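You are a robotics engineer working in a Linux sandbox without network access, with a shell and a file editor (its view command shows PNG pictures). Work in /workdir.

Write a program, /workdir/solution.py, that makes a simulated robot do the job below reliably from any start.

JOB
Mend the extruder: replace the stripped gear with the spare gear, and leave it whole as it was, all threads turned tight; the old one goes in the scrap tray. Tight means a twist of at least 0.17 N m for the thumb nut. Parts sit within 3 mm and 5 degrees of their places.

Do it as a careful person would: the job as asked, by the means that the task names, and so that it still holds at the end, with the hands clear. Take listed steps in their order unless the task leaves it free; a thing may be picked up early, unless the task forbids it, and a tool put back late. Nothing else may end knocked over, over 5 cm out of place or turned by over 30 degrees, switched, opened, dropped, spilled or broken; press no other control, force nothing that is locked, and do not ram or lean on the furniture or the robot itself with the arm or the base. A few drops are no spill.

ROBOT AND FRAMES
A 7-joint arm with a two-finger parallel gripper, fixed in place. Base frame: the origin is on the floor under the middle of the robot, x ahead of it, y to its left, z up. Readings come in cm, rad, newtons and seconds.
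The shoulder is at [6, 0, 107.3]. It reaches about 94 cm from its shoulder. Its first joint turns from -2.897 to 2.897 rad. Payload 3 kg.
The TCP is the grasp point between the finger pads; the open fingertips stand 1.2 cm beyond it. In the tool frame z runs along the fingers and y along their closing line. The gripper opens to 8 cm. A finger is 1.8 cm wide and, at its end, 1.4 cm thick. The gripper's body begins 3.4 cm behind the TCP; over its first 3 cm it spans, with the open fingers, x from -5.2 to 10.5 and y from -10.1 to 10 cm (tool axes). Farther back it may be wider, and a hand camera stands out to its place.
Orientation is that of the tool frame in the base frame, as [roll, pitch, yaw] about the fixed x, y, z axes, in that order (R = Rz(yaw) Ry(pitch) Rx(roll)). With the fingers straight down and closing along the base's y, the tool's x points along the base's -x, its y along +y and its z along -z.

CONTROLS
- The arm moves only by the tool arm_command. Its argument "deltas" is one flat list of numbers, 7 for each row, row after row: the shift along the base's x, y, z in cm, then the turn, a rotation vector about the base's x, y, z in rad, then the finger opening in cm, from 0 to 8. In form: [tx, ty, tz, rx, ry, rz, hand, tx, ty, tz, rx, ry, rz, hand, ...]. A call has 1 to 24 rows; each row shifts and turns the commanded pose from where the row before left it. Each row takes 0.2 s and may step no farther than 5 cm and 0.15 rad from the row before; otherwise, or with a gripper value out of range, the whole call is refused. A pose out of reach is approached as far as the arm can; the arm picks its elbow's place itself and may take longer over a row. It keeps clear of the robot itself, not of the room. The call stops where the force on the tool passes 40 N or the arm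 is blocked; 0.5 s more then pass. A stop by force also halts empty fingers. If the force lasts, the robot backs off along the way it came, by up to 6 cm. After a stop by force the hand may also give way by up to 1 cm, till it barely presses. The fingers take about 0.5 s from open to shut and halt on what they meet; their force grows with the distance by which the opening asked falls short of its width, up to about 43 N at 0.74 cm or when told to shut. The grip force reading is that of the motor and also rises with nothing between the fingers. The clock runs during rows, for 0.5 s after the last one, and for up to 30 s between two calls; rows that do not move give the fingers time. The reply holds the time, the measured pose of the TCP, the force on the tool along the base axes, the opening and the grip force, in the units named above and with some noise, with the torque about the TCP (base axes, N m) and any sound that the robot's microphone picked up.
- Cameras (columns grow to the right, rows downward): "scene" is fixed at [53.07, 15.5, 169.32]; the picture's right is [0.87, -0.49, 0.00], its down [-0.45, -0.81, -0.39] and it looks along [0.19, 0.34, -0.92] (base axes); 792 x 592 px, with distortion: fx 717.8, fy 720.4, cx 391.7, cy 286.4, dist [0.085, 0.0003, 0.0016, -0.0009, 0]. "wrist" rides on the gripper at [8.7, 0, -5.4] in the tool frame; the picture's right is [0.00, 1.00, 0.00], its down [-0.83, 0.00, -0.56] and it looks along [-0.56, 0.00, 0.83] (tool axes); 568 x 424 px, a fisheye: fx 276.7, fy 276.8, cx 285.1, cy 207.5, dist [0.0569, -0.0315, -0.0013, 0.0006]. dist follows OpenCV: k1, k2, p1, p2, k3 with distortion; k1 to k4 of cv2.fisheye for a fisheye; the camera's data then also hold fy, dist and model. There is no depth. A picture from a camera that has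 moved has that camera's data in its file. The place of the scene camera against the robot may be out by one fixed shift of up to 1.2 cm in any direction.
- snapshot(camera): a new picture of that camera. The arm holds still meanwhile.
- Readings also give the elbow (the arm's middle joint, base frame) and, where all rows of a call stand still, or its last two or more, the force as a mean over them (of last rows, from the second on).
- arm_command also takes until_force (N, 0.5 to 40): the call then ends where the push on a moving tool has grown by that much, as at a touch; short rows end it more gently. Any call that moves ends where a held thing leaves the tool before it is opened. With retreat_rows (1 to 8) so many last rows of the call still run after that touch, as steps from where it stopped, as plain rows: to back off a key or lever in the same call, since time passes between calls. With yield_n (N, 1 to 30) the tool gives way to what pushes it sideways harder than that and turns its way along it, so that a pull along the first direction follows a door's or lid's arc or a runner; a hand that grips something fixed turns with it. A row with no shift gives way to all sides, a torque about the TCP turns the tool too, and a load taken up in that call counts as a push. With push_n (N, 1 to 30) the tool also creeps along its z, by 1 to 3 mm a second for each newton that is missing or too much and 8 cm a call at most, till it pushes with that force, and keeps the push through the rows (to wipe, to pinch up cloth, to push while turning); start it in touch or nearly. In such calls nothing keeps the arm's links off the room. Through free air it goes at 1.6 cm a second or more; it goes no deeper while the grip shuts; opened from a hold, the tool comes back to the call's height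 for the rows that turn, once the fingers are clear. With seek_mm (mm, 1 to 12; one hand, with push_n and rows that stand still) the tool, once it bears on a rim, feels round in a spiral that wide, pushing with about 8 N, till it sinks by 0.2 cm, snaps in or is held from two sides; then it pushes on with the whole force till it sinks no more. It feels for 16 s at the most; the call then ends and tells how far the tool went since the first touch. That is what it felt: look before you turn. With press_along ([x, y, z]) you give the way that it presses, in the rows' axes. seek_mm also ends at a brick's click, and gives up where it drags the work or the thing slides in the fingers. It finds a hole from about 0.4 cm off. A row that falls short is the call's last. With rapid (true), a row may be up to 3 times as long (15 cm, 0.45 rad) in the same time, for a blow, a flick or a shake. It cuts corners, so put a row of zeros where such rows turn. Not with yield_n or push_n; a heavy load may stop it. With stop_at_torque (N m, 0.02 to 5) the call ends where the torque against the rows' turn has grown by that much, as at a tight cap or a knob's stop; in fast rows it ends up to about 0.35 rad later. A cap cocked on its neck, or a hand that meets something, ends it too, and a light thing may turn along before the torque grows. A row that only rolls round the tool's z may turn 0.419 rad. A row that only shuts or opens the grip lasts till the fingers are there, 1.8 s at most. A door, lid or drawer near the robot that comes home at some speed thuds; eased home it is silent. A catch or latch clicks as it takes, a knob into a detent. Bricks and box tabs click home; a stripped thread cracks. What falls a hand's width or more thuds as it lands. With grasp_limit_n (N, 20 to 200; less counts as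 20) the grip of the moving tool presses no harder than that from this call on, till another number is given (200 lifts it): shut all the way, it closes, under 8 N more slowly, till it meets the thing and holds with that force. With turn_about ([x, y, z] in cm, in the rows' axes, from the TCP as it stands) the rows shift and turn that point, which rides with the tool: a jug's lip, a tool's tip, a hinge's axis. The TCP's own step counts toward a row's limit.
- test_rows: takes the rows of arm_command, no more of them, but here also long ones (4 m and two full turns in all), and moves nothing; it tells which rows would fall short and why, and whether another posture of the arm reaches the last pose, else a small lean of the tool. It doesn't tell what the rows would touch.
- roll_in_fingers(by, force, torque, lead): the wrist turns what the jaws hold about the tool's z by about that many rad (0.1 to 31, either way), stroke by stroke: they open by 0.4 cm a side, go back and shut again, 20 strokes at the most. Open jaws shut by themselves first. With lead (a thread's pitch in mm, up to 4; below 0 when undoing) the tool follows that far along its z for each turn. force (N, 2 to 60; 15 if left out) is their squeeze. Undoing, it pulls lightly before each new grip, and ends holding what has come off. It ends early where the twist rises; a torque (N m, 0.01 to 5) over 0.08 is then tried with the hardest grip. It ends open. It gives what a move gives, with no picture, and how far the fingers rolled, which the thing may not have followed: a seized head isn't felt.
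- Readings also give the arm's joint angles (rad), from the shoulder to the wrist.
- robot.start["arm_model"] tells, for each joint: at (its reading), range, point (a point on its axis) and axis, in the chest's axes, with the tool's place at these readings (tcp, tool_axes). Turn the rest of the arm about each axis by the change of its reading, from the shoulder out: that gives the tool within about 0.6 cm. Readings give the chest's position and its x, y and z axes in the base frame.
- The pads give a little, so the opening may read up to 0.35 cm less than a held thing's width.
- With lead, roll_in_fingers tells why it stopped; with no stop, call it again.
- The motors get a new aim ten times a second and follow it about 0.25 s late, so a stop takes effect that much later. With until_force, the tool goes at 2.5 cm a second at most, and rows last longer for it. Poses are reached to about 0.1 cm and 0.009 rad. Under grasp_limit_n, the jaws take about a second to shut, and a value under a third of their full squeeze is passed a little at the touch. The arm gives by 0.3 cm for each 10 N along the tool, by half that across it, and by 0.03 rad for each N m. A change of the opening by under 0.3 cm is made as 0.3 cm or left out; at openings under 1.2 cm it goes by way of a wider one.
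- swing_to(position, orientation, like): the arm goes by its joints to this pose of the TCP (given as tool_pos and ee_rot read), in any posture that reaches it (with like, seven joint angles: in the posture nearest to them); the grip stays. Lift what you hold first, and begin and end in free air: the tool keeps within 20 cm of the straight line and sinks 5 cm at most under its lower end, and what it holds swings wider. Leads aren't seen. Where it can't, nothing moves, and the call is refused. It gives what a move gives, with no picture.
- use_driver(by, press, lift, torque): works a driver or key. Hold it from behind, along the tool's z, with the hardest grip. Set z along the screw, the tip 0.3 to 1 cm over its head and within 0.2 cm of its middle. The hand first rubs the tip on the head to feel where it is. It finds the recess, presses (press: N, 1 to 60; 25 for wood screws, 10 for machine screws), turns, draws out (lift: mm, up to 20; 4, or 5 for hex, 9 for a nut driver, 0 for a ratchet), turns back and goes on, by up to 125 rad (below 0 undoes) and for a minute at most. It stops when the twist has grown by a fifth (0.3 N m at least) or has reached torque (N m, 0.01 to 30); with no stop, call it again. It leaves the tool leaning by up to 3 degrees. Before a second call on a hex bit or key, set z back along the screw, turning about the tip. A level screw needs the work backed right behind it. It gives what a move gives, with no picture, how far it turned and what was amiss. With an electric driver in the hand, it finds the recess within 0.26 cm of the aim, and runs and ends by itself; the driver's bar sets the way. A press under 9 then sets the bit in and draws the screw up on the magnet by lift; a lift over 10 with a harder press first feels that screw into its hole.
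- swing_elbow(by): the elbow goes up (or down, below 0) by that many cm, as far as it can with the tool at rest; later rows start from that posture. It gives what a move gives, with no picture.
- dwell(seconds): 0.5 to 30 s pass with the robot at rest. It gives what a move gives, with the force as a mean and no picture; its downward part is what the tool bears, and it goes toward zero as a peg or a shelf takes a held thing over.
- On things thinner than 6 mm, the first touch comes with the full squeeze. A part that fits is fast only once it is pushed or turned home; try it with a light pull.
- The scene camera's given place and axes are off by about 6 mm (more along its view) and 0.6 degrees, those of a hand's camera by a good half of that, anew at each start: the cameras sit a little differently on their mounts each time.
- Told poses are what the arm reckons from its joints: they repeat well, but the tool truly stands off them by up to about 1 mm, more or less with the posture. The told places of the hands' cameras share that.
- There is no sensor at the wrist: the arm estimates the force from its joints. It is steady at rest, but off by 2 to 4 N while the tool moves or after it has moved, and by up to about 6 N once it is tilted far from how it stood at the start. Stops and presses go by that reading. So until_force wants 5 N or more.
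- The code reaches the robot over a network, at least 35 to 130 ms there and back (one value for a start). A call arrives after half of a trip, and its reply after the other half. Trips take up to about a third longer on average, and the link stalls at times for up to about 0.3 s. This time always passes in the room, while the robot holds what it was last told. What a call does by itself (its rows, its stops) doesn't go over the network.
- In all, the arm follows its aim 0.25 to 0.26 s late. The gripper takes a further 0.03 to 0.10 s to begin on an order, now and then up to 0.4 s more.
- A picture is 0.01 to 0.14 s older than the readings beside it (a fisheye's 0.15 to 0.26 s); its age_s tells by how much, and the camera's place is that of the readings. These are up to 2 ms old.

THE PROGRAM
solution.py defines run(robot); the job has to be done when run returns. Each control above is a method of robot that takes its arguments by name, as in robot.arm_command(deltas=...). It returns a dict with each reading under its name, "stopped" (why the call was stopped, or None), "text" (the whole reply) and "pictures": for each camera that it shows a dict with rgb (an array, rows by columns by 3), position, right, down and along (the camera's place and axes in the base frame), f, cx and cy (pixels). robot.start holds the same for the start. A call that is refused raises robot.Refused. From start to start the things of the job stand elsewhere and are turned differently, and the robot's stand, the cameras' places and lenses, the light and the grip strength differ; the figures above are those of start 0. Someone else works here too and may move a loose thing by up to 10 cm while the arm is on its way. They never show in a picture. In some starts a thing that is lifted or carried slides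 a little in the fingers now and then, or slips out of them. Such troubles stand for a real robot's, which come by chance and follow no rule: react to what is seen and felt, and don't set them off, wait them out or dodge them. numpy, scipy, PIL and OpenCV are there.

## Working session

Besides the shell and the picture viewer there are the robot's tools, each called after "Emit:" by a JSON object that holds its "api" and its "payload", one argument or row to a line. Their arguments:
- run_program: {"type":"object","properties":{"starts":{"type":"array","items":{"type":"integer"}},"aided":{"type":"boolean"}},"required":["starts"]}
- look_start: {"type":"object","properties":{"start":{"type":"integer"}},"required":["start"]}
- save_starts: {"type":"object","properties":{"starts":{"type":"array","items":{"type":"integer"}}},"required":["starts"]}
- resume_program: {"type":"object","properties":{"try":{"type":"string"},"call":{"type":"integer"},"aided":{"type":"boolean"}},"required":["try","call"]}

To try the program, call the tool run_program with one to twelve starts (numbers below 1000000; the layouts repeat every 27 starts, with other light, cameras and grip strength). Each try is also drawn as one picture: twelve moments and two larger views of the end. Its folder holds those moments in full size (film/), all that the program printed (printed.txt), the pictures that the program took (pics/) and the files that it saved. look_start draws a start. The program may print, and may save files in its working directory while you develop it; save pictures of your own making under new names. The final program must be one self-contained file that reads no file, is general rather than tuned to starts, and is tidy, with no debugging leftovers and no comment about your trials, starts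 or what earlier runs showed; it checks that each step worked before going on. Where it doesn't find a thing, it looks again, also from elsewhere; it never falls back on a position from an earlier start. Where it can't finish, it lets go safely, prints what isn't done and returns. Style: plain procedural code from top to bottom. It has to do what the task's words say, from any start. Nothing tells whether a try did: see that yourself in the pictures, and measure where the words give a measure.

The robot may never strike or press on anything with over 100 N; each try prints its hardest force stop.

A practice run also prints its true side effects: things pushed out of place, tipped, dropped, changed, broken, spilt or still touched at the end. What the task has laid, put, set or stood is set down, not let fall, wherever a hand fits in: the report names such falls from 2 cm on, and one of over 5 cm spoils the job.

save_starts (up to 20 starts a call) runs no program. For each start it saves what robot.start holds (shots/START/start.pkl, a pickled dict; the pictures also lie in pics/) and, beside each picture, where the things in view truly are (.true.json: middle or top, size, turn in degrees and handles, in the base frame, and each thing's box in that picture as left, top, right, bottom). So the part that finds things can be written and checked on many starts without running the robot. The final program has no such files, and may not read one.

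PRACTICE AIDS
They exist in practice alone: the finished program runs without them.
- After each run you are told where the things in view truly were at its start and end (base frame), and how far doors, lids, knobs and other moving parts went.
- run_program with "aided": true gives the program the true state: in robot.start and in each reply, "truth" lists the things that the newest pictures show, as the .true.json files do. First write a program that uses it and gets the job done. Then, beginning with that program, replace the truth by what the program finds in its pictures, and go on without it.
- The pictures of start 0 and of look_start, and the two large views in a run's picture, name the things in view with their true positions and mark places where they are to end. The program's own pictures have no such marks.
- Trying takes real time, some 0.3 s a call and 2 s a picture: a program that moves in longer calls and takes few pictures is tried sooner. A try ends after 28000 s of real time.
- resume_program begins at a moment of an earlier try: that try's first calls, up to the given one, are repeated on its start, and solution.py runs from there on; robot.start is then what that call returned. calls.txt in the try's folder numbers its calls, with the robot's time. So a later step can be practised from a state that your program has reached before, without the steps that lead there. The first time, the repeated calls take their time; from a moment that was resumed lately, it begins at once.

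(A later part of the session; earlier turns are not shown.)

Emit:
{"api": "run_program", "payload": {
  "starts": [27,17,13,18,23,25,2,4,5,9,14,20],
  "aided": true
}}

```text
start 27: the program ran to its end; ended at 65 s after 33 calls; force stops 0; side effects: none; picture: runs/013_start27/film.png
truly, at the start (base frame, cm): extruder stand middle [67.7, 40.4, 81.5], turned -51.0 degrees; motor pinion middle [65.3, 43.3, 82.5], turned -51.0 degrees; spare gear middle [84.4, 35.4, 77.0], turned -51.0 degrees; drive gear middle [69.3, 38.4, 82.8], turned -51.0 degrees; gear cover middle [67.7, 40.4, 85.5], turned -51.0 degrees; thumb nut middle [63.6, 45.4, 86.6], turned -51.0 degrees; thumb nut middle [71.7, 35.5, 86.6], turned -51.0 degrees; stripped gear middle [67.2, 41.0, 82.6], turned -51.0 degrees; scrap tray top [56.0, 56.7, 76.4], turned -169.0 degrees; orange filament spool middle [41.7, 70.0, 79.1], turned -30.0 degrees; scrap tray middle [56.0, 56.7, 77.2], turned -169.0 degrees
truly, at the end (base frame, cm): extruder stand middle [67.7, 40.4, 81.5], turned -51.0 degrees; motor pinion middle [65.3, 43.3, 82.5], turned -51.0 degrees; spare gear middle [84.4, 35.4, 77.0], turned -51.0 degrees; drive gear middle [69.3, 38.4, 82.8], turned -51.0 degrees; thrust bearing middle [69.3, 38.4, 84.5], turned -51.0 degrees; gear cover middle [67.7, 40.4, 85.5], turned -51.0 degrees; thumb nut middle [63.6, 45.4, 86.6], turned -51.0 degrees; thumb nut middle [71.7, 35.5, 86.6], turned -51.0 degrees; stripped gear middle [67.2, 41.0, 82.6], turned -51.0 degrees; scrap tray top [56.0, 56.7, 76.4], turned -169.0 degrees; tangled failed print middle [87.3, 43.5, 76.7], turned -45.0 degrees; bed up button middle [94.6, 45.7, 81.2], slid to -0.0 (shut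 0.0, open 0.2); bed down button middle [96.8, 43.5, 81.2], slid to -0.0 (shut 0.0, open 0.2); motors free button middle [99.1, 41.2, 81.2], slid to -0.0 (shut 0.0, open 0.2); stop button middle [101.3, 39.0, 81.2], slid to -0.0 (shut 0.0, open 0.2); fan dial middle [103.4, 36.1, 81.8], turned to -60.0 degrees (shut -60.0, open 60.0)
truly, parts that move: kitchen scale tare button slides from 0 (shut) to 2 (open) mm: -0 at the start, -0 to -0 on the way, -0 at the end; bed up button slides from 0 (shut) to 2 (open) mm: -0 at the start, -0 to -0 on the way, -0 at the end; bed down button slides from 0 (shut) to 2 (open) mm: -0 at the start, -0 to -0 on the way, -0 at the end; motors free button slides from 0 (shut) to 2 (open) mm: -0 at the start, -0 to -0 on the way, -0 at the end; stop button slides from 0 (shut) to 2 (open) mm: -0 at the start, -0 to -0 on the way, -0 at the end; home button slides from 0 (shut) to 2 (open) mm: -0 at the start, -0 to -0 on the way, -0 at the end; heat button slides from 0 (shut) to 2 (open) mm: -0 at the start, -0 to -0 on the way, -0 at the end; fan dial turns from -60 (shut) to 60 (open) degrees: -60 at the start, -60 to -60 on the way, -60 at the end
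The job is not done: the hand cannot get at the spare gear.
real 137 cpu 25 sim 65 calls 34

start 17: the program ran to its end; ended at 107 s after 65 calls; force stops 0; side effects: none; picture: runs/013_start17/film.png
truly, at the start (base frame, cm): extruder stand middle [64.1, 47.4, 81.5], turned -51.0 degrees; motor pinion middle [61.7, 50.4, 82.5], turned -51.0 degrees; spare gear middle [80.0, 43.1, 77.0], turned 6.0 degrees; drive gear middle [65.7, 45.4, 82.8], turned -51.0 degrees; axle spacer middle [63.6, 48.0, 84.3], turned -51.0 degrees; thrust bearing middle [65.7, 45.4, 84.5], turned -51.0 degrees; gear cover middle [64.1, 47.4, 85.5], turned -51.0 degrees; thumb nut middle [60.1, 52.4, 86.6], turned -51.0 degrees; thumb nut middle [68.1, 42.4, 86.6], turned -51.0 degrees; stripped gear middle [63.6, 48.0, 82.6], turned -51.0 degrees; scrap tray top [50.2, 62.9, 76.4], turned -45.0 degrees
truly, at the end (base frame, cm): extruder stand middle [64.1, 47.4, 81.5], turned -51.0 degrees; motor pinion middle [61.7, 50.4, 82.5], turned -51.0 degrees; spare gear middle [80.0, 43.1, 77.0], turned 6.0 degrees; drive gear middle [65.7, 45.4, 82.8], turned -51.0 degrees; gear cover middle [64.1, 47.4, 85.5], turned -51.0 degrees; thumb nut middle [60.1, 52.4, 86.6], turned -51.0 degrees; thumb nut middle [68.1, 42.4, 86.6], turned -51.0 degrees; stripped gear middle [63.6, 48.0, 82.6], turned -51.0 degrees; scrap tray top [50.2, 62.9, 76.4], turned -45.0 degrees; tangled failed print middle [87.3, 50.6, 76.7], turned -45.0 degrees; bed up button middle [94.6, 52.8, 81.2], slid to -0.0 (shut 0.0, open 0.2); bed down button middle [96.8, 50.5, 81.2], slid to -0.0 (shut 0.0, open 0.2); motors free button middle [99.1, 48.3, 81.2], slid to -0.0 (shut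 0.0, open 0.2); stop button middle [101.3, 46.1, 81.2], slid to -0.0 (shut 0.0, open 0.2); home button middle [97.9, 56.0, 81.2], slid to -0.0 (shut 0.0, open 0.2); fan dial middle [103.4, 43.1, 81.8], turned to -60.0 degrees (shut -60.0, open 60.0)
truly, parts that move: bed up button slides from 0 (shut) to 2 (open) mm: -0 at the start, -0 to -0 on the way, -0 at the end; bed down button slides from 0 (shut) to 2 (open) mm: -0 at the start, -0 to -0 on the way, -0 at the end; motors free button slides from 0 (shut) to 2 (open) mm: -0 at the start, -0 to -0 on the way, -0 at the end; home button slides from 0 (shut) to 2 (open) mm: -0 at the start, -0 to -0 on the way, -0 at the end; heat button slides from 0 (shut) to 2 (open) mm: -0 at the start, -0 to -0 on the way, -0 at the end; kitchen scale tare button slides from 0 (shut) to 2 (open) mm: -0 at the start, -0 to -0 on the way, -0 at the end; stop button slides from 0 (shut) to 2 (open) mm: -0 at the start, -0 to -0 on the way, -0 at the end; fan dial turns from -60 (shut) to 60 (open) degrees: -60 at the start, -60 to -60 on the way, -60 at the end
Trying again: the arm was stopped: out of reach, approached as far as the arm can.
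Trying again: the arm was stopped: out of reach, approached as far as the arm can.
Trying again: the arm was stopped: out of reach, approached as far as the arm can.
Trying again: the arm was stopped: out of reach, approached as far as the arm can.
Trying again: the arm was stopped: out of reach, approached as far as the arm can.
Trying again: the arm was stopped: out of reach, approached as far as the arm can.
The job is not done: the spare gear could not be brought to its place.
real 191 cpu 25 sim 107 calls 66

start 13: the program ran to its end; ended at 1755 s after 831 calls; force stops 0; side effects: none; picture: runs/013_start13/film.png
truly, at the start (base frame, cm): extruder stand middle [67.6, 45.2, 81.5], turned 8.0 degrees; motor pinion middle [63.8, 44.6, 82.5], turned 8.0 degrees; spare gear middle [69.6, 19.9, 77.0], turned -149.0 degrees; drive gear middle [70.1, 45.5, 82.8], turned 8.0 degrees; axle spacer middle [66.8, 45.1, 84.3], turned 8.0 degrees; thrust bearing middle [70.1, 45.5, 84.5], turned 8.0 degrees; gear cover middle [67.6, 45.2, 85.5], turned 8.0 degrees; thumb nut middle [61.3, 44.3, 86.6], turned 8.0 degrees; thumb nut middle [73.9, 46.1, 86.6], turned 8.0 degrees; stripped gear middle [66.8, 45.1, 82.6], turned 8.0 degrees; scrap tray top [43.1, 48.8, 76.4], turned -45.0 degrees
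truly, at the end (base frame, cm): extruder stand middle [67.5, 44.8, 81.5], turned -12.0 degrees; motor pinion middle [63.8, 45.6, 82.5], turned -11.0 degrees; spare gear middle [66.8, 45.0, 82.6], turned -101.0 degrees; drive gear middle [70.0, 44.3, 82.8], turned -12.0 degrees; axle spacer middle [66.8, 45.0, 84.3], turned -13.0 degrees; thrust bearing middle [70.0, 44.3, 84.5], turned 101.0 degrees; gear cover middle [67.5, 44.8, 85.5], turned -12.0 degrees; thumb nut middle [61.3, 46.1, 86.6], turned -63.0 degrees; thumb nut middle [73.8, 43.5, 86.6], turned 175.0 degrees; stripped gear middle [43.2, 48.7, 77.4], turned 134.0 degrees; scrap tray top [43.1, 48.8, 76.4], turned -45.0 degrees; scrap tray middle [43.1, 48.8, 77.2], turned -45.0 degrees; tangled failed print middle [80.3, 36.4, 76.7], turned -45.0 degrees; orange filament spool middle [34.6, 62.9, 79.1], turned -30.0 degrees; bed up button middle [87.5, 38.6, 81.2], slid to -0.0 (shut 0.0, open 0.2)
truly, parts that move: kitchen scale tare button slides from 0 (shut) to 2 (open) mm: -0 at the start, -0 to -0 on the way, -0 at the end; bed up button slides from 0 (shut) to 2 (open) mm: -0 at the start, -0 to -0 on the way, -0 at the end; bed down button slides from 0 (shut) to 2 (open) mm: -0 at the start, -0 to -0 on the way, -0 at the end; motors free button slides from 0 (shut) to 2 (open) mm: -0 at the start, -0 to -0 on the way, -0 at the end; stop button slides from 0 (shut) to 2 (open) mm: -0 at the start, -0 to -0 on the way, -0 at the end; home button slides from 0 (shut) to 2 (open) mm: -0 at the start, -0 to -0 on the way, -0 at the end; heat button slides from 0 (shut) to 2 (open) mm: -0 at the start, -0 to -0 on the way, -0 at the end
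Trying again: the spare gear is not where it was.
Trying again: the spare gear is not where it was.
Trying again: the fingers lost the second nut.
Trying again: the fingers lost the second nut.
Trying again: the fingers lost the first nut.
The extruder is mended.
real 4216 cpu 98 sim 1755 calls 832

start 18: the program ran to its end; ended at 429 s after 217 calls; force stops 0; side effects: none; picture: runs/013_start18/film.png
truly, at the start (base frame, cm): extruder stand middle [59.8, 56.9, 81.5], turned 7.0 degrees; motor pinion middle [56.1, 56.5, 82.5], turned 7.0 degrees; spare gear middle [74.4, 38.1, 77.0], turned 168.0 degrees; drive gear middle [62.4, 57.2, 82.8], turned 7.0 degrees; gear cover middle [59.8, 56.9, 85.5], turned 7.0 degrees; thumb nut middle [53.5, 56.2, 86.6], turned 7.0 degrees; thumb nut middle [66.2, 57.7, 86.6], turned 7.0 degrees; stripped gear middle [59.1, 56.8, 82.6], turned 7.0 degrees; scrap tray top [39.6, 59.4, 76.4], turned -45.0 degrees; scrap tray middle [39.6, 59.4, 77.2], turned -45.0 degrees
truly, at the end (base frame, cm): extruder stand middle [56.9, 53.9, 81.5], turned 7.0 degrees; motor pinion middle [53.2, 53.4, 82.5], turned 7.0 degrees; spare gear middle [74.4, 38.1, 77.0], turned 168.0 degrees; drive gear middle [59.4, 54.2, 82.8], turned 7.0 degrees; axle spacer middle [56.1, 53.8, 84.3], turned 7.0 degrees; thrust bearing middle [59.4, 54.2, 84.5], turned 7.0 degrees; gear cover middle [56.9, 53.9, 85.5], turned 7.0 degrees; thumb nut middle [71.0, 29.8, 76.7], turned 25.0 degrees; thumb nut middle [66.9, 32.0, 76.7], turned -78.0 degrees; stripped gear middle [56.2, 53.8, 82.6], turned 7.0 degrees; scrap tray top [39.6, 59.4, 76.4], turned -45.0 degrees; tangled failed print middle [76.7, 47.0, 76.7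], turned -45.0 degrees; bed up button middle [84.0, 49.2, 81.2], slid to -0.0 (shut 0.0, open 0.2); bed down button middle [86.2, 47.0, 81.2], slid to -0.0 (shut 0.0, open 0.2); motors free button middle [88.5, 44.8, 81.2], slid to -0.0 (shut 0.0, open 0.2); stop button middle [90.7, 42.5, 81.2], slid to -0.0 (shut 0.0, open 0.2)
truly, parts that move: kitchen scale tare button slides from 0 (shut) to 2 (open) mm: -0 at the start, -0 to -0 on the way, -0 at the end; bed up button slides from 0 (shut) to 2 (open) mm: -0 at the start, -0 to -0 on the way, -0 at the end; bed down button slides from 0 (shut) to 2 (open) mm: -0 at the start, -0 to -0 on the way, -0 at the end; motors free button slides from 0 (shut) to 2 (open) mm: -0 at the start, -0 to -0 on the way, -0 at the end; stop button slides from 0 (shut) to 2 (open) mm: -0 at the start, -0 to -0 on the way, -0 at the end; fan dial turns from -60 (shut) to 60 (open) degrees: -60 at the start, -60 to -60 on the way, -60 at the end; file dial turns from -30 (shut) to 30 (open) degrees: -30 at the start, -30 to -30 on the way, -30 at the end; home button slides from 0 (shut) to 2 (open) mm: -0 at the start, -0 to -0 on the way, -0 at the end
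Trying again: the cover slipped from the fingers.
The job is not done: the hand cannot get at the cover.
real 934 cpu 44 sim 429 calls 218

start 23: the program ran to its end; ended at 955 s after 503 calls; force stops 0; side effects: none; picture: runs/013_start23/film.png
truly, at the start (base frame, cm): extruder stand middle [53.3, 64.9, 81.5], turned -49.0 degrees; motor pinion middle [50.7, 67.8, 82.5], turned -49.0 degrees; spare gear middle [41.3, 61.8, 77.0], turned -179.0 degrees; drive gear middle [54.9, 63.0, 82.8], turned -49.0 degrees; thrust bearing middle [54.9, 63.0, 84.5], turned -49.0 degrees; gear cover middle [53.3, 64.9, 85.5], turned -49.0 degrees; thumb nut middle [49.0, 69.7, 86.6], turned -49.0 degrees; thumb nut middle [57.5, 60.1, 86.6], turned -49.0 degrees; stripped gear middle [52.7, 65.5, 82.6], turned -49.0 degrees; scrap tray top [32.5, 66.5, 76.4], turned -45.0 degrees
truly, at the end (base frame, cm): extruder stand middle [51.7, 62.9, 81.5], turned -49.0 degrees; motor pinion middle [49.2, 65.8, 82.5], turned -49.0 degrees; spare gear middle [50.8, 49.9, 77.0], turned 90.0 degrees; drive gear middle [42.7, 55.0, 77.2], turned -135.0 degrees; axle spacer middle [42.8, 48.0, 76.7], turned -92.0 degrees; thrust bearing middle [64.7, 35.9, 76.4], turned -105.0 degrees; gear cover middle [61.8, 47.9, 76.4], turned -90.0 degrees; thumb nut middle [53.8, 43.0, 76.7], turned -27.0 degrees; thumb nut middle [68.7, 41.0, 76.7], turned -51.0 degrees; stripped gear middle [32.5, 65.4, 77.4], turned -30.0 degrees; scrap tray top [32.5, 66.5, 76.4], turned -45.0 degrees; tangled failed print middle [69.7, 54.1, 76.7], turned -45.0 degrees; scrap tray middle [32.5, 66.5, 77.2], turned -45.0 degrees; bed up button middle [76.9, 56.3, 81.2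], slid to -0.0 (shut 0.0, open 0.2); bed down button middle [79.2, 54.1, 81.2], slid to -0.0 (shut 0.0, open 0.2); motors free button middle [81.4, 51.8, 81.2], slid to -0.0 (shut 0.0, open 0.2)
truly, parts that move: bed down button slides from 0 (shut) to 2 (open) mm: -0 at the start, -0 to -0 on the way, -0 at the end; motors free button slides from 0 (shut) to 2 (open) mm: -0 at the start, -0 to -0 on the way, -0 at the end; bed up button slides from 0 (shut) to 2 (open) mm: -0 at the start, -0 to -0 on the way, -0 at the end; fan dial turns from -60 (shut) to 60 (open) degrees: -60 at the start, -60 to -60 on the way, -60 at the end; stop button slides from 0 (shut) to 2 (open) mm: -0 at the start, -0 to -0 on the way, -0 at the end; file dial turns from -30 (shut) to 30 (open) degrees: -30 at the start, -30 to -30 on the way, -30 at the end; home button slides from 0 (shut) to 2 (open) mm: -0 at the start, -0 to -0 on the way, -0 at the end; heat button slides from 0 (shut) to 2 (open) mm: -0 at the start, -0 to -0 on the way, -0 at the end
Trying again: the spare gear has to be gripped anew.
Trying again: the spare gear has to be gripped anew.
Trying again: the spare gear has to be gripped anew.
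Trying again: the spare gear has to be gripped anew.
Trying again: the spare gear has to be gripped anew.
Trying again: the spare gear has to be gripped anew.
The job is not done: the spare gear could not be brought to its place.
real 1435 cpu 60 sim 955 calls 504

start 25: the program ran to its end; ended at 460 s after 215 calls; force stops 0; side effects: none; picture: runs/013_start25/film.png
truly, at the start (base frame, cm): extruder stand middle [51.2, 37.1, 81.5], turned 3.0 degrees; motor pinion middle [47.4, 36.9, 82.5], turned 3.0 degrees; spare gear middle [64.1, 50.7, 77.0], turned -132.0 degrees; drive gear middle [53.7, 37.2, 82.8], turned 3.0 degrees; gear cover middle [51.2, 37.1, 85.5], turned 3.0 degrees; thumb nut middle [44.8, 36.8, 86.6], turned 3.0 degrees; thumb nut middle [57.6, 37.4, 86.6], turned 3.0 degrees; stripped gear middle [50.4, 37.1, 82.6], turned 3.0 degrees; scrap tray top [41.8, 53.0, 76.4], turned 49.0 degrees
truly, at the end (base frame, cm): 
truly, parts that move: kitchen scale tare button slides from 0 (shut) to 2 (open) mm: -0 at the start, -0 to -0 on the way, -0 at the end; bed up button slides from 0 (shut) to 2 (open) mm: -0 at the start, -0 to -0 on the way, -0 at the end; home button slides from 0 (shut) to 2 (open) mm: -0 at the start, -0 to -0 on the way, -0 at the end; bed down button slides from 0 (shut) to 2 (open) mm: -0 at the start, -0 to -0 on the way, -0 at the end; motors free button slides from 0 (shut) to 2 (open) mm: -0 at the start, -0 to -0 on the way, -0 at the end; stop button slides from 0 (shut) to 2 (open) mm: -0 at the start, -0 to -0 on the way, -0 at the end; fan dial turns from -60 (shut) to 60 (open) degrees: -60 at the start, -60 to -60 on the way, -60 at the end; heat button slides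 from 0 (shut) to 2 (open) mm: -0 at the start, -0 to -0 on the way, -0 at the end
Trying again: the bearing slipped from the fingers.
The job is not done: the hand cannot get at the bearing.
real 985 cpu 43 sim 460 calls 216

start 2: the program crashed; ended at 1 s after 1 calls; force stops 0; side effects: none; picture: runs/013_start2/film.png
truly, at the start (base frame, cm): extruder stand middle [24.3, 75.0, 81.5], turned -40.0 degrees; motor pinion middle [21.4, 77.5, 82.5], turned -40.0 degrees; spare gear middle [13.1, 60.0, 77.0], turned 175.0 degrees; drive gear middle [26.2, 73.3, 82.8], turned -40.0 degrees; gear cover middle [24.3, 75.0, 85.5], turned -40.0 degrees; thumb nut middle [19.4, 79.1, 86.6], turned -40.0 degrees; thumb nut middle [29.1, 70.8, 86.6], turned -40.0 degrees; stripped gear middle [23.7, 75.5, 82.6], turned -40.0 degrees; scrap tray top [0.7, 77.1, 76.4], turned -45.0 degrees
truly, at the end (base frame, cm): extruder stand middle [24.3, 75.0, 81.5], turned -40.0 degrees; motor pinion middle [21.4, 77.5, 82.5], turned -40.0 degrees; spare gear middle [13.1, 60.0, 77.0], turned 175.0 degrees; drive gear middle [26.2, 73.3, 82.8], turned -40.0 degrees; gear cover middle [24.3, 75.0, 85.5], turned -40.0 degrees; thumb nut middle [19.4, 79.1, 86.6], turned -40.0 degrees; thumb nut middle [29.1, 70.8, 86.6], turned -40.0 degrees; stripped gear middle [23.7, 75.5, 82.6], turned -40.0 degrees; scrap tray top [0.7, 77.1, 76.4], turned -45.0 degrees
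real 2 cpu 1 sim 0 calls 1
Traceback (most recent call last):
  File "solution.py", line 1214, in run
    _run(Proxy(robot))
    ~~~~^^^^^^^^^^^^^^
  File "solution.py", line 1141, in run
    mend()
    ~~~~^^
  File "solution.py", line 1114, in mend
    get_to_know_bench()
    ~~~~~~~~~~~~~~~~~^^
  File "solution.py", line 783, in get_to_know_bench
    unfold(bearing)
    ~~~~~~^^^^^^^^^
  File "solution.py", line 550, in unfold
    take_reading(state["robot"].swing_to(position=polar(50, bearing, 106).tolist(), orientation=angles.tolist(),
                 ~~~~~~~~~~~~~~~~~~~~~~~^^^^^^^^^^^^^^^^^^^^^^^^^^^^^^^^^^^^^^^^^^^^^^^^^^^^^^^^^^^^^^^^^^^^^^^^
  File "solution.py", line 1167, in call
    r = f(**kw)
Refused: it found no way there; nothing moved

start 4: the program ran to its end; ended at 611 s after 314 calls; force stops 0; side effects: none; picture: runs/013_start4/film.png
truly, at the start (base frame, cm): extruder stand middle [57.1, 58.2, 81.5], turned -42.0 degrees; motor pinion middle [54.2, 60.7, 82.5], turned -42.0 degrees; spare gear middle [63.7, 43.9, 77.0], turned -132.0 degrees; drive gear middle [59.0, 56.5, 82.8], turned -42.0 degrees; gear cover middle [57.1, 58.2, 85.5], turned -42.0 degrees; thumb nut middle [52.3, 62.4, 86.6], turned -42.0 degrees; thumb nut middle [61.8, 53.9, 86.6], turned -42.0 degrees; stripped gear middle [56.5, 58.7, 82.6], turned -42.0 degrees; scrap tray top [39.6, 66.5, 76.4], turned -45.0 degrees
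truly, at the end (base frame, cm): extruder stand middle [57.1, 58.2, 81.5], turned -41.0 degrees; motor pinion middle [54.3, 60.7, 82.5], turned -41.0 degrees; spare gear middle [63.7, 43.9, 77.0], turned -132.0 degrees; drive gear middle [49.2, 49.3, 77.2], turned -123.0 degrees; axle spacer middle [40.2, 55.3, 76.7], turned -120.0 degrees; thrust bearing middle [66.1, 39.3, 76.4], turned -90.0 degrees; gear cover middle [71.9, 39.3, 76.4], turned -91.0 degrees; thumb nut middle [54.2, 42.0, 76.7], turned -16.0 degrees; thumb nut middle [65.1, 35.2, 76.7], turned -21.0 degrees; stripped gear middle [39.7, 66.4, 77.4], turned -46.0 degrees; scrap tray top [39.6, 66.5, 76.4], turned -45.0 degrees; scrap tray middle [39.6, 66.5, 77.2], turned -45.0 degrees; tangled failed print middle [76.7, 54.1, 76.7], turned -45.0 degrees; bed up button middle [84.0, 56.3, 81.2], slid to -0.0 (shut 0.0, open 0.2); bed down button middle [86.2, 54.1, 81.2], slid to -0.0 (shut 0.0, open 0.2); home button middle [87.3, 59.5, 81.2], slid to -0.0 (shut 0.0, open 0.2)
truly, parts that move: bed up button slides from 0 (shut) to 2 (open) mm: -0 at the start, -0 to -0 on the way, -0 at the end; bed down button slides from 0 (shut) to 2 (open) mm: -0 at the start, -0 to -0 on the way, -0 at the end; motors free button slides from 0 (shut) to 2 (open) mm: -0 at the start, -0 to -0 on the way, -0 at the end; fan dial turns from -60 (shut) to 60 (open) degrees: -60 at the start, -60 to -60 on the way, -60 at the end; stop button slides from 0 (shut) to 2 (open) mm: -0 at the start, -0 to -0 on the way, -0 at the end; file dial turns from -30 (shut) to 30 (open) degrees: -30 at the start, -30 to -30 on the way, -30 at the end; home button slides from 0 (shut) to 2 (open) mm: -0 at the start, -0 to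 -0 on the way, -0 at the end; kitchen scale tare button slides from 0 (shut) to 2 (open) mm: -0 at the start, -0 to -0 on the way, -0 at the end
Trying again: the stripped gear slipped from the fingers.
The job is not done: the stripped gear was not found.
real 1073 cpu 51 sim 610 calls 315

start 5: the program ran to its end; ended at 1119 s after 591 calls; force stops 0; side effects: none; picture: runs/013_start5/film.png
truly, at the start (base frame, cm): extruder stand middle [74.1, 30.4, 81.5], turned -115.0 degrees; motor pinion middle [75.7, 33.8, 82.5], turned -115.0 degrees; spare gear middle [56.7, 28.1, 77.0], turned 148.0 degrees; drive gear middle [73.0, 28.1, 82.8], turned -115.0 degrees; gear cover middle [74.1, 30.4, 85.5], turned -115.0 degrees; thumb nut middle [76.9, 36.2, 86.6], turned -115.0 degrees; thumb nut middle [71.4, 24.6, 86.6], turned -115.0 degrees; stripped gear middle [74.4, 31.1, 82.6], turned -115.0 degrees; scrap tray top [60.0, 49.0, 76.4], turned -90.0 degrees; scrap tray middle [60.0, 49.0, 77.2], turned -90.0 degrees
truly, at the end (base frame, cm): extruder stand middle [73.9, 30.4, 81.5], turned -117.0 degrees; motor pinion middle [75.5, 33.8, 82.5], turned -117.0 degrees; spare gear middle [74.2, 31.1, 82.6], turned -142.0 degrees; drive gear middle [72.7, 28.1, 82.8], turned -106.0 degrees; gear cover middle [73.9, 30.3, 85.5], turned -117.0 degrees; thumb nut middle [76.7, 36.1, 86.6], turned 98.0 degrees; thumb nut middle [71.0, 24.6, 86.6], turned 107.0 degrees; stripped gear middle [60.1, 49.0, 77.4], turned -90.0 degrees; scrap tray top [60.0, 49.0, 76.4], turned -90.0 degrees; tangled failed print middle [77.5, 14.0, 76.7], turned -90.0 degrees; bed up button middle [84.2, 10.4, 81.2], slid to -0.0 (shut 0.0, open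 0.2); scrap tray middle [60.0, 49.0, 77.2], turned -90.0 degrees; bed down button middle [84.2, 7.2, 81.2], slid to -0.0 (shut 0.0, open 0.2); motors free button middle [84.2, 4.1, 81.2], slid to -0.0 (shut 0.0, open 0.2); home button middle [88.8, 10.4, 81.2], slid to -0.0 (shut 0.0, open 0.2); stop button middle [84.2, 0.9, 81.2], slid to -0.0 (shut 0.0, open 0.2)
truly, parts that move: bed up button slides from 0 (shut) to 2 (open) mm: -0 at the start, -0 to -0 on the way, -0 at the end; bed down button slides from 0 (shut) to 2 (open) mm: -0 at the start, -0 to -0 on the way, -0 at the end; motors free button slides from 0 (shut) to 2 (open) mm: -0 at the start, -0 to -0 on the way, -0 at the end; fan dial turns from -60 (shut) to 60 (open) degrees: -60 at the start, -60 to -60 on the way, -60 at the end; stop button slides from 0 (shut) to 2 (open) mm: -0 at the start, -0 to -0 on the way, -0 at the end; file dial turns from -30 (shut) to 30 (open) degrees: -30 at the start, -30 to -30 on the way, -30 at the end; home button slides from 0 (shut) to 2 (open) mm: -0 at the start, -0 to -0 on the way, -0 at the end; heat button slides from 0 (shut) to 2 (open) mm: -0 at the start, -0 to -0 on the way, -0 at the end
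Trying again: the tray has moved.
Trying again: the fingers met something on their way to the cover.
The extruder is mended.
real 2105 cpu 67 sim 1118 calls 592

start 9: the program ran to its end; ended at 1038 s after 563 calls; force stops 0; side effects: none; picture: runs/013_start9/film.png
truly, at the start (base frame, cm): extruder stand middle [49.9, 61.5, 81.5], turned 16.0 degrees; motor pinion middle [46.2, 60.4, 82.5], turned 16.0 degrees; spare gear middle [63.9, 37.7, 77.0], turned 144.0 degrees; drive gear middle [52.3, 62.1, 82.8], turned 16.0 degrees; axle spacer middle [49.1, 61.2, 84.3], turned 16.0 degrees; thrust bearing middle [52.3, 62.1, 84.5], turned 16.0 degrees; gear cover middle [49.9, 61.5, 85.5], turned 16.0 degrees; thumb nut middle [43.7, 59.7, 86.6], turned 16.0 degrees; thumb nut middle [56.0, 63.2, 86.6], turned 16.0 degrees; stripped gear middle [49.1, 61.2, 82.6], turned 16.0 degrees; scrap tray top [32.5, 66.5, 76.4], turned -45.0 degrees
truly, at the end (base frame, cm): extruder stand middle [49.7, 61.2, 81.5], turned 17.0 degrees; motor pinion middle [46.1, 60.1, 82.5], turned 17.0 degrees; spare gear middle [49.0, 61.0, 82.6], turned 133.0 degrees; drive gear middle [52.2, 61.9, 82.8], turned 17.0 degrees; gear cover middle [49.8, 61.2, 85.5], turned 17.0 degrees; thumb nut middle [43.6, 59.4, 86.6], turned 81.0 degrees; thumb nut middle [55.9, 63.0, 86.6], turned -89.0 degrees; stripped gear middle [31.9, 65.9, 77.4], turned 135.0 degrees; scrap tray top [32.5, 66.5, 76.4], turned -45.0 degrees; scrap tray middle [32.5, 66.5, 77.2], turned -45.0 degrees; tangled failed print middle [69.6, 54.1, 76.7], turned -45.0 degrees
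truly, parts that move: bed down button slides from 0 (shut) to 2 (open) mm: -0 at the start, -0 to -0 on the way, -0 at the end; bed up button slides from 0 (shut) to 2 (open) mm: -0 at the start, -0 to -0 on the way, -0 at the end; motors free button slides from 0 (shut) to 2 (open) mm: -0 at the start, -0 to -0 on the way, -0 at the end; fan dial turns from -60 (shut) to 60 (open) degrees: -60 at the start, -60 to -60 on the way, -60 at the end; stop button slides from 0 (shut) to 2 (open) mm: -0 at the start, -0 to -0 on the way, -0 at the end; file dial turns from -30 (shut) to 30 (open) degrees: -30 at the start, -30 to -30 on the way, -30 at the end; home button slides from 0 (shut) to 2 (open) mm: -0 at the start, -0 to -0 on the way, -0 at the end; heat button slides from 0 (shut) to 2 (open) mm: -0 at the start, -0 to -0 on the way, -0 at the end
The extruder is mended.
real 2067 cpu 65 sim 1038 calls 564

start 14: the program ran to its end; ended at 1254 s after 670 calls; force stops 0; side effects: none; picture: runs/013_start14/film.png
truly, at the start (base frame, cm): extruder stand middle [56.8, 60.2, 81.5], turned -54.0 degrees; motor pinion middle [54.6, 63.3, 82.5], turned -54.0 degrees; spare gear middle [58.5, 36.1, 77.0], turned -149.0 degrees; drive gear middle [58.3, 58.1, 82.8], turned -54.0 degrees; axle spacer middle [56.4, 60.8, 84.3], turned -54.0 degrees; thrust bearing middle [58.3, 58.1, 84.5], turned -54.0 degrees; gear cover middle [56.8, 60.2, 85.5], turned -54.0 degrees; thumb nut middle [53.1, 65.4, 86.6], turned -54.0 degrees; thumb nut middle [60.6, 55.0, 86.6], turned -54.0 degrees; stripped gear middle [56.4, 60.8, 82.6], turned -54.0 degrees; scrap tray top [46.3, 48.0, 76.4], turned 125.0 degrees
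truly, at the end (base frame, cm): extruder stand middle [56.6, 59.9, 81.5], turned -54.0 degrees; motor pinion middle [54.4, 63.0, 82.5], turned -55.0 degrees; spare gear middle [56.2, 60.5, 82.6], turned -81.0 degrees; drive gear middle [58.1, 57.9, 82.8], turned -55.0 degrees; gear cover middle [56.6, 59.9, 85.5], turned -54.0 degrees; thumb nut middle [52.9, 65.1, 86.6], turned -157.0 degrees; thumb nut middle [60.4, 54.7, 86.6], turned 42.0 degrees; stripped gear middle [46.4, 48.0, 77.4], turned -116.0 degrees; scrap tray top [46.3, 48.0, 76.4], turned 125.0 degrees; scrap tray middle [46.3, 48.0, 77.2], turned 125.0 degrees; tangled failed print middle [73.2, 50.6, 76.7], turned -45.0 degrees
truly, parts that move: kitchen scale tare button slides from 0 (shut) to 2 (open) mm: -0 at the start, -0 to -0 on the way, -0 at the end; bed down button slides from 0 (shut) to 2 (open) mm: -0 at the start, -0 to -0 on the way, -0 at the end; bed up button slides from 0 (shut) to 2 (open) mm: -0 at the start, -0 to -0 on the way, -0 at the end; motors free button slides from 0 (shut) to 2 (open) mm: -0 at the start, -0 to -0 on the way, -0 at the end; fan dial turns from -60 (shut) to 60 (open) degrees: -60 at the start, -60 to -60 on the way, -60 at the end; stop button slides from 0 (shut) to 2 (open) mm: -0 at the start, -0 to -0 on the way, -0 at the end; home button slides from 0 (shut) to 2 (open) mm: -0 at the start, -0 to -0 on the way, -0 at the end; heat button slides from 0 (shut) to 2 (open) mm: -0 at the start, -0 to -0 on the way, -0 at the end
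Trying again: the cover has to be gripped anew.
The extruder is mended.
real 2549 cpu 79 sim 1254 calls 671

start 20: the program ran to its end; ended at 1182 s after 660 calls; force stops 0; side effects: none; picture: runs/013_start20/film.png
truly, at the start (base frame, cm): extruder stand middle [57.4, 60.3, 81.5], turned -65.0 degrees; motor pinion middle [55.8, 63.8, 82.5], turned -65.0 degrees; spare gear middle [49.0, 49.8, 77.0], turned -104.0 degrees; drive gear middle [58.4, 58.0, 82.8], turned -65.0 degrees; gear cover middle [57.4, 60.3, 85.5], turned -65.0 degrees; thumb nut middle [54.7, 66.2, 86.6], turned -65.0 degrees; thumb nut middle [60.0, 54.5, 86.6], turned -65.0 degrees; stripped gear middle [57.1, 61.0, 82.6], turned -65.0 degrees; scrap tray top [40.2, 55.8, 76.4], turned 40.0 degrees; scrap tray middle [40.2, 55.8, 77.2], turned 40.0 degrees; orange filament spool middle [27.6, 77.1, 79.1], turned -30.0 degrees
truly, at the end (base frame, cm): extruder stand middle [57.1, 60.0, 81.5], turned -67.0 degrees; motor pinion middle [55.6, 63.5, 82.5], turned -67.0 degrees; spare gear middle [56.8, 60.7, 82.6], turned -93.0 degrees; drive gear middle [58.1, 57.7, 82.8], turned -68.0 degrees; gear cover middle [57.2, 60.0, 85.5], turned -67.0 degrees; thumb nut middle [54.6, 65.9, 86.6], turned 167.0 degrees; thumb nut middle [59.6, 54.1, 86.6], turned 60.0 degrees; stripped gear middle [40.2, 55.9, 77.4], turned -126.0 degrees; scrap tray top [40.2, 55.8, 76.4], turned 39.0 degrees; scrap tray middle [40.2, 55.8, 77.2], turned 39.0 degrees; tangled failed print middle [73.2, 50.6, 76.7], turned -45.0 degrees
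truly, parts that move: kitchen scale tare button slides from 0 (shut) to 2 (open) mm: -0 at the start, -0 to -0 on the way, -0 at the end; bed up button slides from 0 (shut) to 2 (open) mm: -0 at the start, -0 to -0 on the way, -0 at the end; bed down button slides from 0 (shut) to 2 (open) mm: -0 at the start, -0 to -0 on the way, -0 at the end; motors free button slides from 0 (shut) to 2 (open) mm: -0 at the start, -0 to -0 on the way, -0 at the end; stop button slides from 0 (shut) to 2 (open) mm: -0 at the start, -0 to -0 on the way, -0 at the end; fan dial turns from -60 (shut) to 60 (open) degrees: -60 at the start, -60 to -60 on the way, -60 at the end; file dial turns from -30 (shut) to 30 (open) degrees: -30 at the start, -30 to -30 on the way, -30 at the end; home button slides from 0 (shut) to 2 (open) mm: -0 at the start, -0 to -0 on the way, -0 at the end
Trying again: the spacer has to be gripped anew.
Trying again: the second nut is not where it was.
Trying again: the second nut is not where it was.
The extruder is mended.
real 2262 cpu 66 sim 1182 calls 661
```

```bash
cd /workdir/runs; for s in 18 25 4; do echo == $s; tail -n 14 013_start$s/trace.txt | cut -c1-230; done
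```

```text
== 18
106 219s sight stand OK z 91 share 0.61 [56.97 53.88 76.    0.13] err [0.07 0.04] yaw 0.2 tilt 0.0
151 328s done undo_nut second nut  [63.26 54.71 88.48]
152 330s done take_off second nut  [63.24 54.66 91.  ]
152 330s parking second nut [67.  31.9 77.4] 2.62
158 345s touch park:second nut goal 76.80 [66.96 31.89 77.46] [-0.6, -0.1, -0.7]
161 348s sight second nut OK z 83 share 0.54 [66.93 31.94 76.    0.48] err [-0.06  0.04] yaw -0.0 tilt 0.0
161 348s done park second nut  [67.   31.87 83.43]
166 357s sight stand OK z 91 share 0.76 [56.98 53.85 76.    0.12] err [ 0.08 -0.06] yaw 0.1 tilt 0.0
173 367s !! take_off:cover/feel_to stopped in row 8: the held thing left the tool; the commanded pose is now the measured one {}
173 369s >> Trying again: the cover slipped from the fingers.
179 376s sight cover FAILED z 91 share 0.01 [56.97 53.83 76.    0.12] err [-0.  -0.1] yaw -0.2 tilt 0.0
203 410s sight cover FAILED z 91 share 0.01 [70.91 54.41 76.    0.09] err [11.07 -8.6 ] yaw -2.0 tilt 0.0
217 429s sight cover OK z 91 share 0.73 [86.59 43.91 76.    2.35] err [ 21.   -23.25] yaw 127.8 tilt 0.0
217 429s >> The job is not done: the hand cannot get at the cover.
== 25
175 389s done park cover  [54.25 55.94 83.37]
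180 396s sight stand OK z 91 share 0.66 [51.22 36.99 76.    0.06] err [ 0.02 -0.11] yaw 0.5 tilt 0.0
187 409s done take_off spacer  [50.4  36.91 90.97]
187 409s parking spacer [30.2 36.  77.4] 2.36
193 426s touch park:spacer goal 76.80 [30.17 35.94 77.35] [-3.5, 0.4, 0.8]
196 429s sight spacer OK z 83 share 0.84 [30.15 35.91 76.    2.36] err [-0.03  0.1 ] yaw -0.0 tilt 0.0
196 429s done park spacer  [30.17 35.92 83.29]
201 437s sight stand OK z 91 share 0.65 [51.18 36.97 76.    0.06] err [-0.02 -0.13] yaw 0.4 tilt 0.0
208 451s done take_off bearing  [53.63 37.11 90.96]
208 451s parking bearing [30.2 59.  77.4] 1.57
209 451s !! park:bearing/travel/move stopped in row 9: the held thing left the tool; the commanded pose is now the measured one {'heard': 'thud'}
209 455s >> Trying again: the bearing slipped from the fingers.
215 460s sight bearing OK z 91 share 0.43 [43.77 40.51 76.    0.  ] err [-2.27 10.25] yaw -0.0 tilt 0.0
215 460s >> The job is not done: the hand cannot get at the bearing.
== 4
221 473s touch park:drive gear goal 77.90 [49.16 49.25 78.63] [-0.4, -0.2, 0.1]
224 476s sight drive gear OK z 85 share 0.68 [49.22 49.19 76.    4.34] err [-0.09 -0.07] yaw 0.2 tilt 0.0
224 476s done park drive gear  [49.12 49.15 84.6 ]
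229 483s sight stand OK z 91 share 0.61 [57.14 58.22 76.    5.57] err [-0.   -0.04] yaw 0.1 tilt 0.0
236 497s done take_off stripped gear  [56.59 58.79 91.04]
240 502s sight tray OK z 91 share 0.79 [39.63 66.39 76.    2.36] err [-0.08 -0.08] yaw 0.4 tilt 0.0
242 505s !! scrap:stripped gear/travel/feel_to stopped in row 12: the held thing left the tool; the commanded pose is now the measured one {}
242 508s >> Trying again: the stripped gear slipped from the fingers.
248 518s sight stripped gear FAILED z 91 share 0.08 [39.67 66.35 76.    5.5 ] err [-0.06  0.  ] yaw 1.0 tilt 0.0
262 537s sight stripped gear FAILED z 91 share 0.07 [33.03 71.93 76.    0.  ] err [2.84 8.18] yaw -44.0 tilt 0.0
276 557s sight stripped gear FAILED z 91 share 0.03 [30.63 71.93 76.    0.  ] err [ 2.31 10.37] yaw -44.0 tilt 0.0
290 578s sight stripped gear FAILED z 91 share 0.19 [39.03 77.13 76.    0.  ] err [9.59 4.86] yaw -44.0 tilt 0.0
304 597s sight stripped gear FAILED z 91 share 0.14 [28.63 87.53 76.    0.  ] err [17.76 15.92] yaw -44.0 tilt 0.0
314 610s >> The job is not done: the stripped gear was not found.
```

```bash
cd /workdir/runs; for s in 27 17; do echo == $s; head -n 14 013_start$s/trace.txt | cut -c1-230; done; echo == 23; grep -A22 "done scrap" 013_start23/trace.txt | cut -c1-200; head -14 013_start23/trace.txt | cut -c1-200
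```

```text
== 27
21 29s calib 5 [-0.17  0.1   0.11 -0.41  1.94  3.46]
25 56s sight tray OK z 91 share 0.83 [56.05 56.62 76.    0.19] err [-0.03 -0.09] yaw -0.3 tilt 0.0
29 61s sight spare gear OK z 91 share 0.69 [84.45 35.32 76.    1.12] err [ 0.02 -0.09] yaw 25.2 tilt 0.0
33 65s sight spare gear OK z 91 share 0.67 [84.48 35.31 76.    2.47] err [ 0.04 -0.11] yaw 12.4 tilt 0.0
33 65s >> The job is not done: the hand cannot get at the spare gear.
== 17
21 28s calib 5 [ 0.29 -0.48 -0.27  0.03 -6.27 -1.85]
25 55s sight tray OK z 91 share 0.76 [50.16 62.79 76.    2.36] err [-0.11 -0.03] yaw 0.1 tilt 0.0
29 60s sight spare gear OK z 91 share 0.71 [79.92 43.02 76.    0.55] err [-0.11 -0.03] yaw 25.7 tilt 0.0
33 64s sight spare gear OK z 91 share 0.69 [79.91 43.02 76.    1.67] err [-0.12 -0.02] yaw -0.4 tilt 0.0
34 64s !! pick_up:spare gear/travel/move None {'out of reach, approached as far as the arm can': 'row 6 (row 6: the arm is stretched; short by 0.6 cm and 0.14 rad)'}
34 66s >> Trying again: the arm was stopped: out of reach, approached as far as the arm can.
39 71s sight spare gear OK z 91 share 0.72 [79.96 43.02 76.    2.13] err [-0.08 -0.05] yaw 26.2 tilt 0.0
40 71s !! pick_up:spare gear/travel/move None {'out of reach, approached as far as the arm can': 'row 7 (row 7: the arm is stretched; short by 0.4 cm and 0.07 rad)'}
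40 74s >> Trying again: the arm was stopped: out of reach, approached as far as the arm can.
45 80s sight spare gear OK z 91 share 0.68 [79.92 43.01 76.    2.35] err [-0.11 -0.04] yaw 38.5 tilt 0.0
46 80s !! pick_up:spare gear/travel/move None {'out of reach, approached as far as the arm can': 'row 9 (row 9: the arm is stretched; short by 0.4 cm and 0.07 rad)'}
46 82s >> Trying again: the arm was stopped: out of reach, approached as far as the arm can.
51 88s sight spare gear OK z 91 share 0.73 [79.93 43.03 76.    3.69] err [-0.1  -0.03] yaw 25.5 tilt 0.0
52 88s !! pick_up:spare gear/travel/move None {'out of reach, approached as far as the arm can': 'row 7 (row 7: the arm is stretched; short by 0.3 cm and 0.07 rad)'}
== 23
311 601s done scrap stripped gear  [32.5  65.25 91.01]
315 607s sight spare gear OK z 91 share 0.65 [51.12 48.8  76.    1.83] err [-0.06 -0.09] yaw 0.1 tilt 0.0
320 618s sight spare gear OK z 85 share 0.83 [51.11 48.84 76.    3.4 ] err [0.02 0.05] yaw -0.0 tilt 0.0
327 628s inhand spare gear [ 0.05 -0.02 -0.01  0.64] true [0.05 0.01] dz 0.00 yaw -0.3 tilt 0.0
327 628s done pick_up spare gear  [50.64 48.54 78.68]
329 635s parking spare gear [50.2 49.7 78.7] 3.40
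335 647s touch put_on:spare gear/park:spare gear goal 78.08 [50.27 49.74 78.69] [-0.5, -1.2, 1.4]
338 650s sight spare gear OK z 85 share 0.82 [50.79 49.84 76.    3.15] err [0.03 0.05] yaw 0.6 tilt 0.0
338 650s done park spare gear  [50.18 49.67 84.62]
338 650s >> Trying again: the spare gear has to be gripped anew.
343 660s sight spare gear OK z 91 share 0.63 [50.81 49.82 76.    3.16] err [-0.06 -0.06] yaw 1.0 tilt 0.0
348 672s sight spare gear OK z 85 share 0.76 [50.8  49.87 76.    4.27] err [0.01 0.03] yaw -25.2 tilt 0.0
354 681s sight spare gear OK z 85 share 0.86 [50.79 49.85 76.    4.72] err [0.04 0.02] yaw 0.6 tilt 0.0
360 690s sight spare gear OK z 85 share 0.82 [50.79 49.82 76.    4.72] err [0.03 0.07] yaw 0.6 tilt 0.0
367 700s inhand spare gear [ 0.03 -0.04 -0.01  0.69] true [0.03 0.01] dz 0.00 yaw -0.5 tilt 0.0
367 700s done pick_up spare gear  [50.27 49.66 78.68]
369 706s parking spare gear [50.2 49.7 78.7] 3.40
375 718s touch put_on:spare gear/park:spare gear goal 78.08 [50.2  49.76 78.66] [-0.3, 0.0, 1.0]
378 721s sight spare gear OK z 85 share 0.83 [50.75 49.87 76.   -1.57] err [0.06 0.01] yaw 0.0 tilt 0.0
378 721s done park spare gear  [50.17 49.74 84.67]
378 721s >> Trying again: the spare gear has to be gripped anew.
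383 732s sight spare gear OK z 91 share 0.62 [50.78 49.82 76.   -1.56] err [-0.08 -0.04] yaw 0.8 tilt 0.0
388 743s sight spare gear OK z 85 share 0.77 [50.76 49.89 76.   -0.45] err [0.04 0.  ] yaw -25.7 tilt 0.0
21 30s calib 5 [-0.06  0.12  0.42  0.58 -1.4   4.95]
25 57s sight tray OK z 91 share 0.64 [32.48 66.37 76.    2.36] err [-0.13 -0.03] yaw 0.1 tilt 0.0
29 61s sight spare gear OK z 91 share 0.60 [41.31 61.67 76.    1.15] err [-0.1  -0.07] yaw -24.9 tilt 0.0
33 65s sight spare gear OK z 91 share 0.65 [41.31 61.69 76.    1.38] err [-0.09 -0.07] yaw -11.8 tilt 0.0
38 74s sight spare gear OK z 84 share 0.61 [41.27 61.72 76.    1.6 ] err [-0.04 -0.07] yaw 0.5 tilt 0.0
44 86s sight spare gear OK z 85 share 0.74 [41.31 61.72 76.    1.6 ] err [-0.03  0.07] yaw 0.7 tilt 0.0
51 96s inhand spare gear [ 0.07 -0.04 -0.02  0.5 ] true [0.05 0.03] dz -0.01 yaw -0.8 tilt 0.0
51 96s done pick_up spare gear  [41.01 61.8  78.62]
51 96s parking spare gear [51.2 49.3 78.6] 1.57
58 114s touch park:spare gear goal 78.01 [51.19 49.22 78.62] [1.0, -0.3, 2.0]
61 116s sight spare gear OK z 85 share 0.66 [51.13 48.9  76.    0.26] err [-0.   -0.03] yaw -0.1 tilt 0.0
61 116s done park spare gear  [51.24 49.24 84.63]
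66 123s sight stand OK z 91 share 0.74 [53.24 64.87 76.    5.44] err [0.02 0.07] yaw 0.5 tilt 0.0
79 145s sight stand OK z 91 share 0.43 [51.56 62.72 76.    5.43] err [-0.36  0.03] yaw 0.4 tilt 0.0
```

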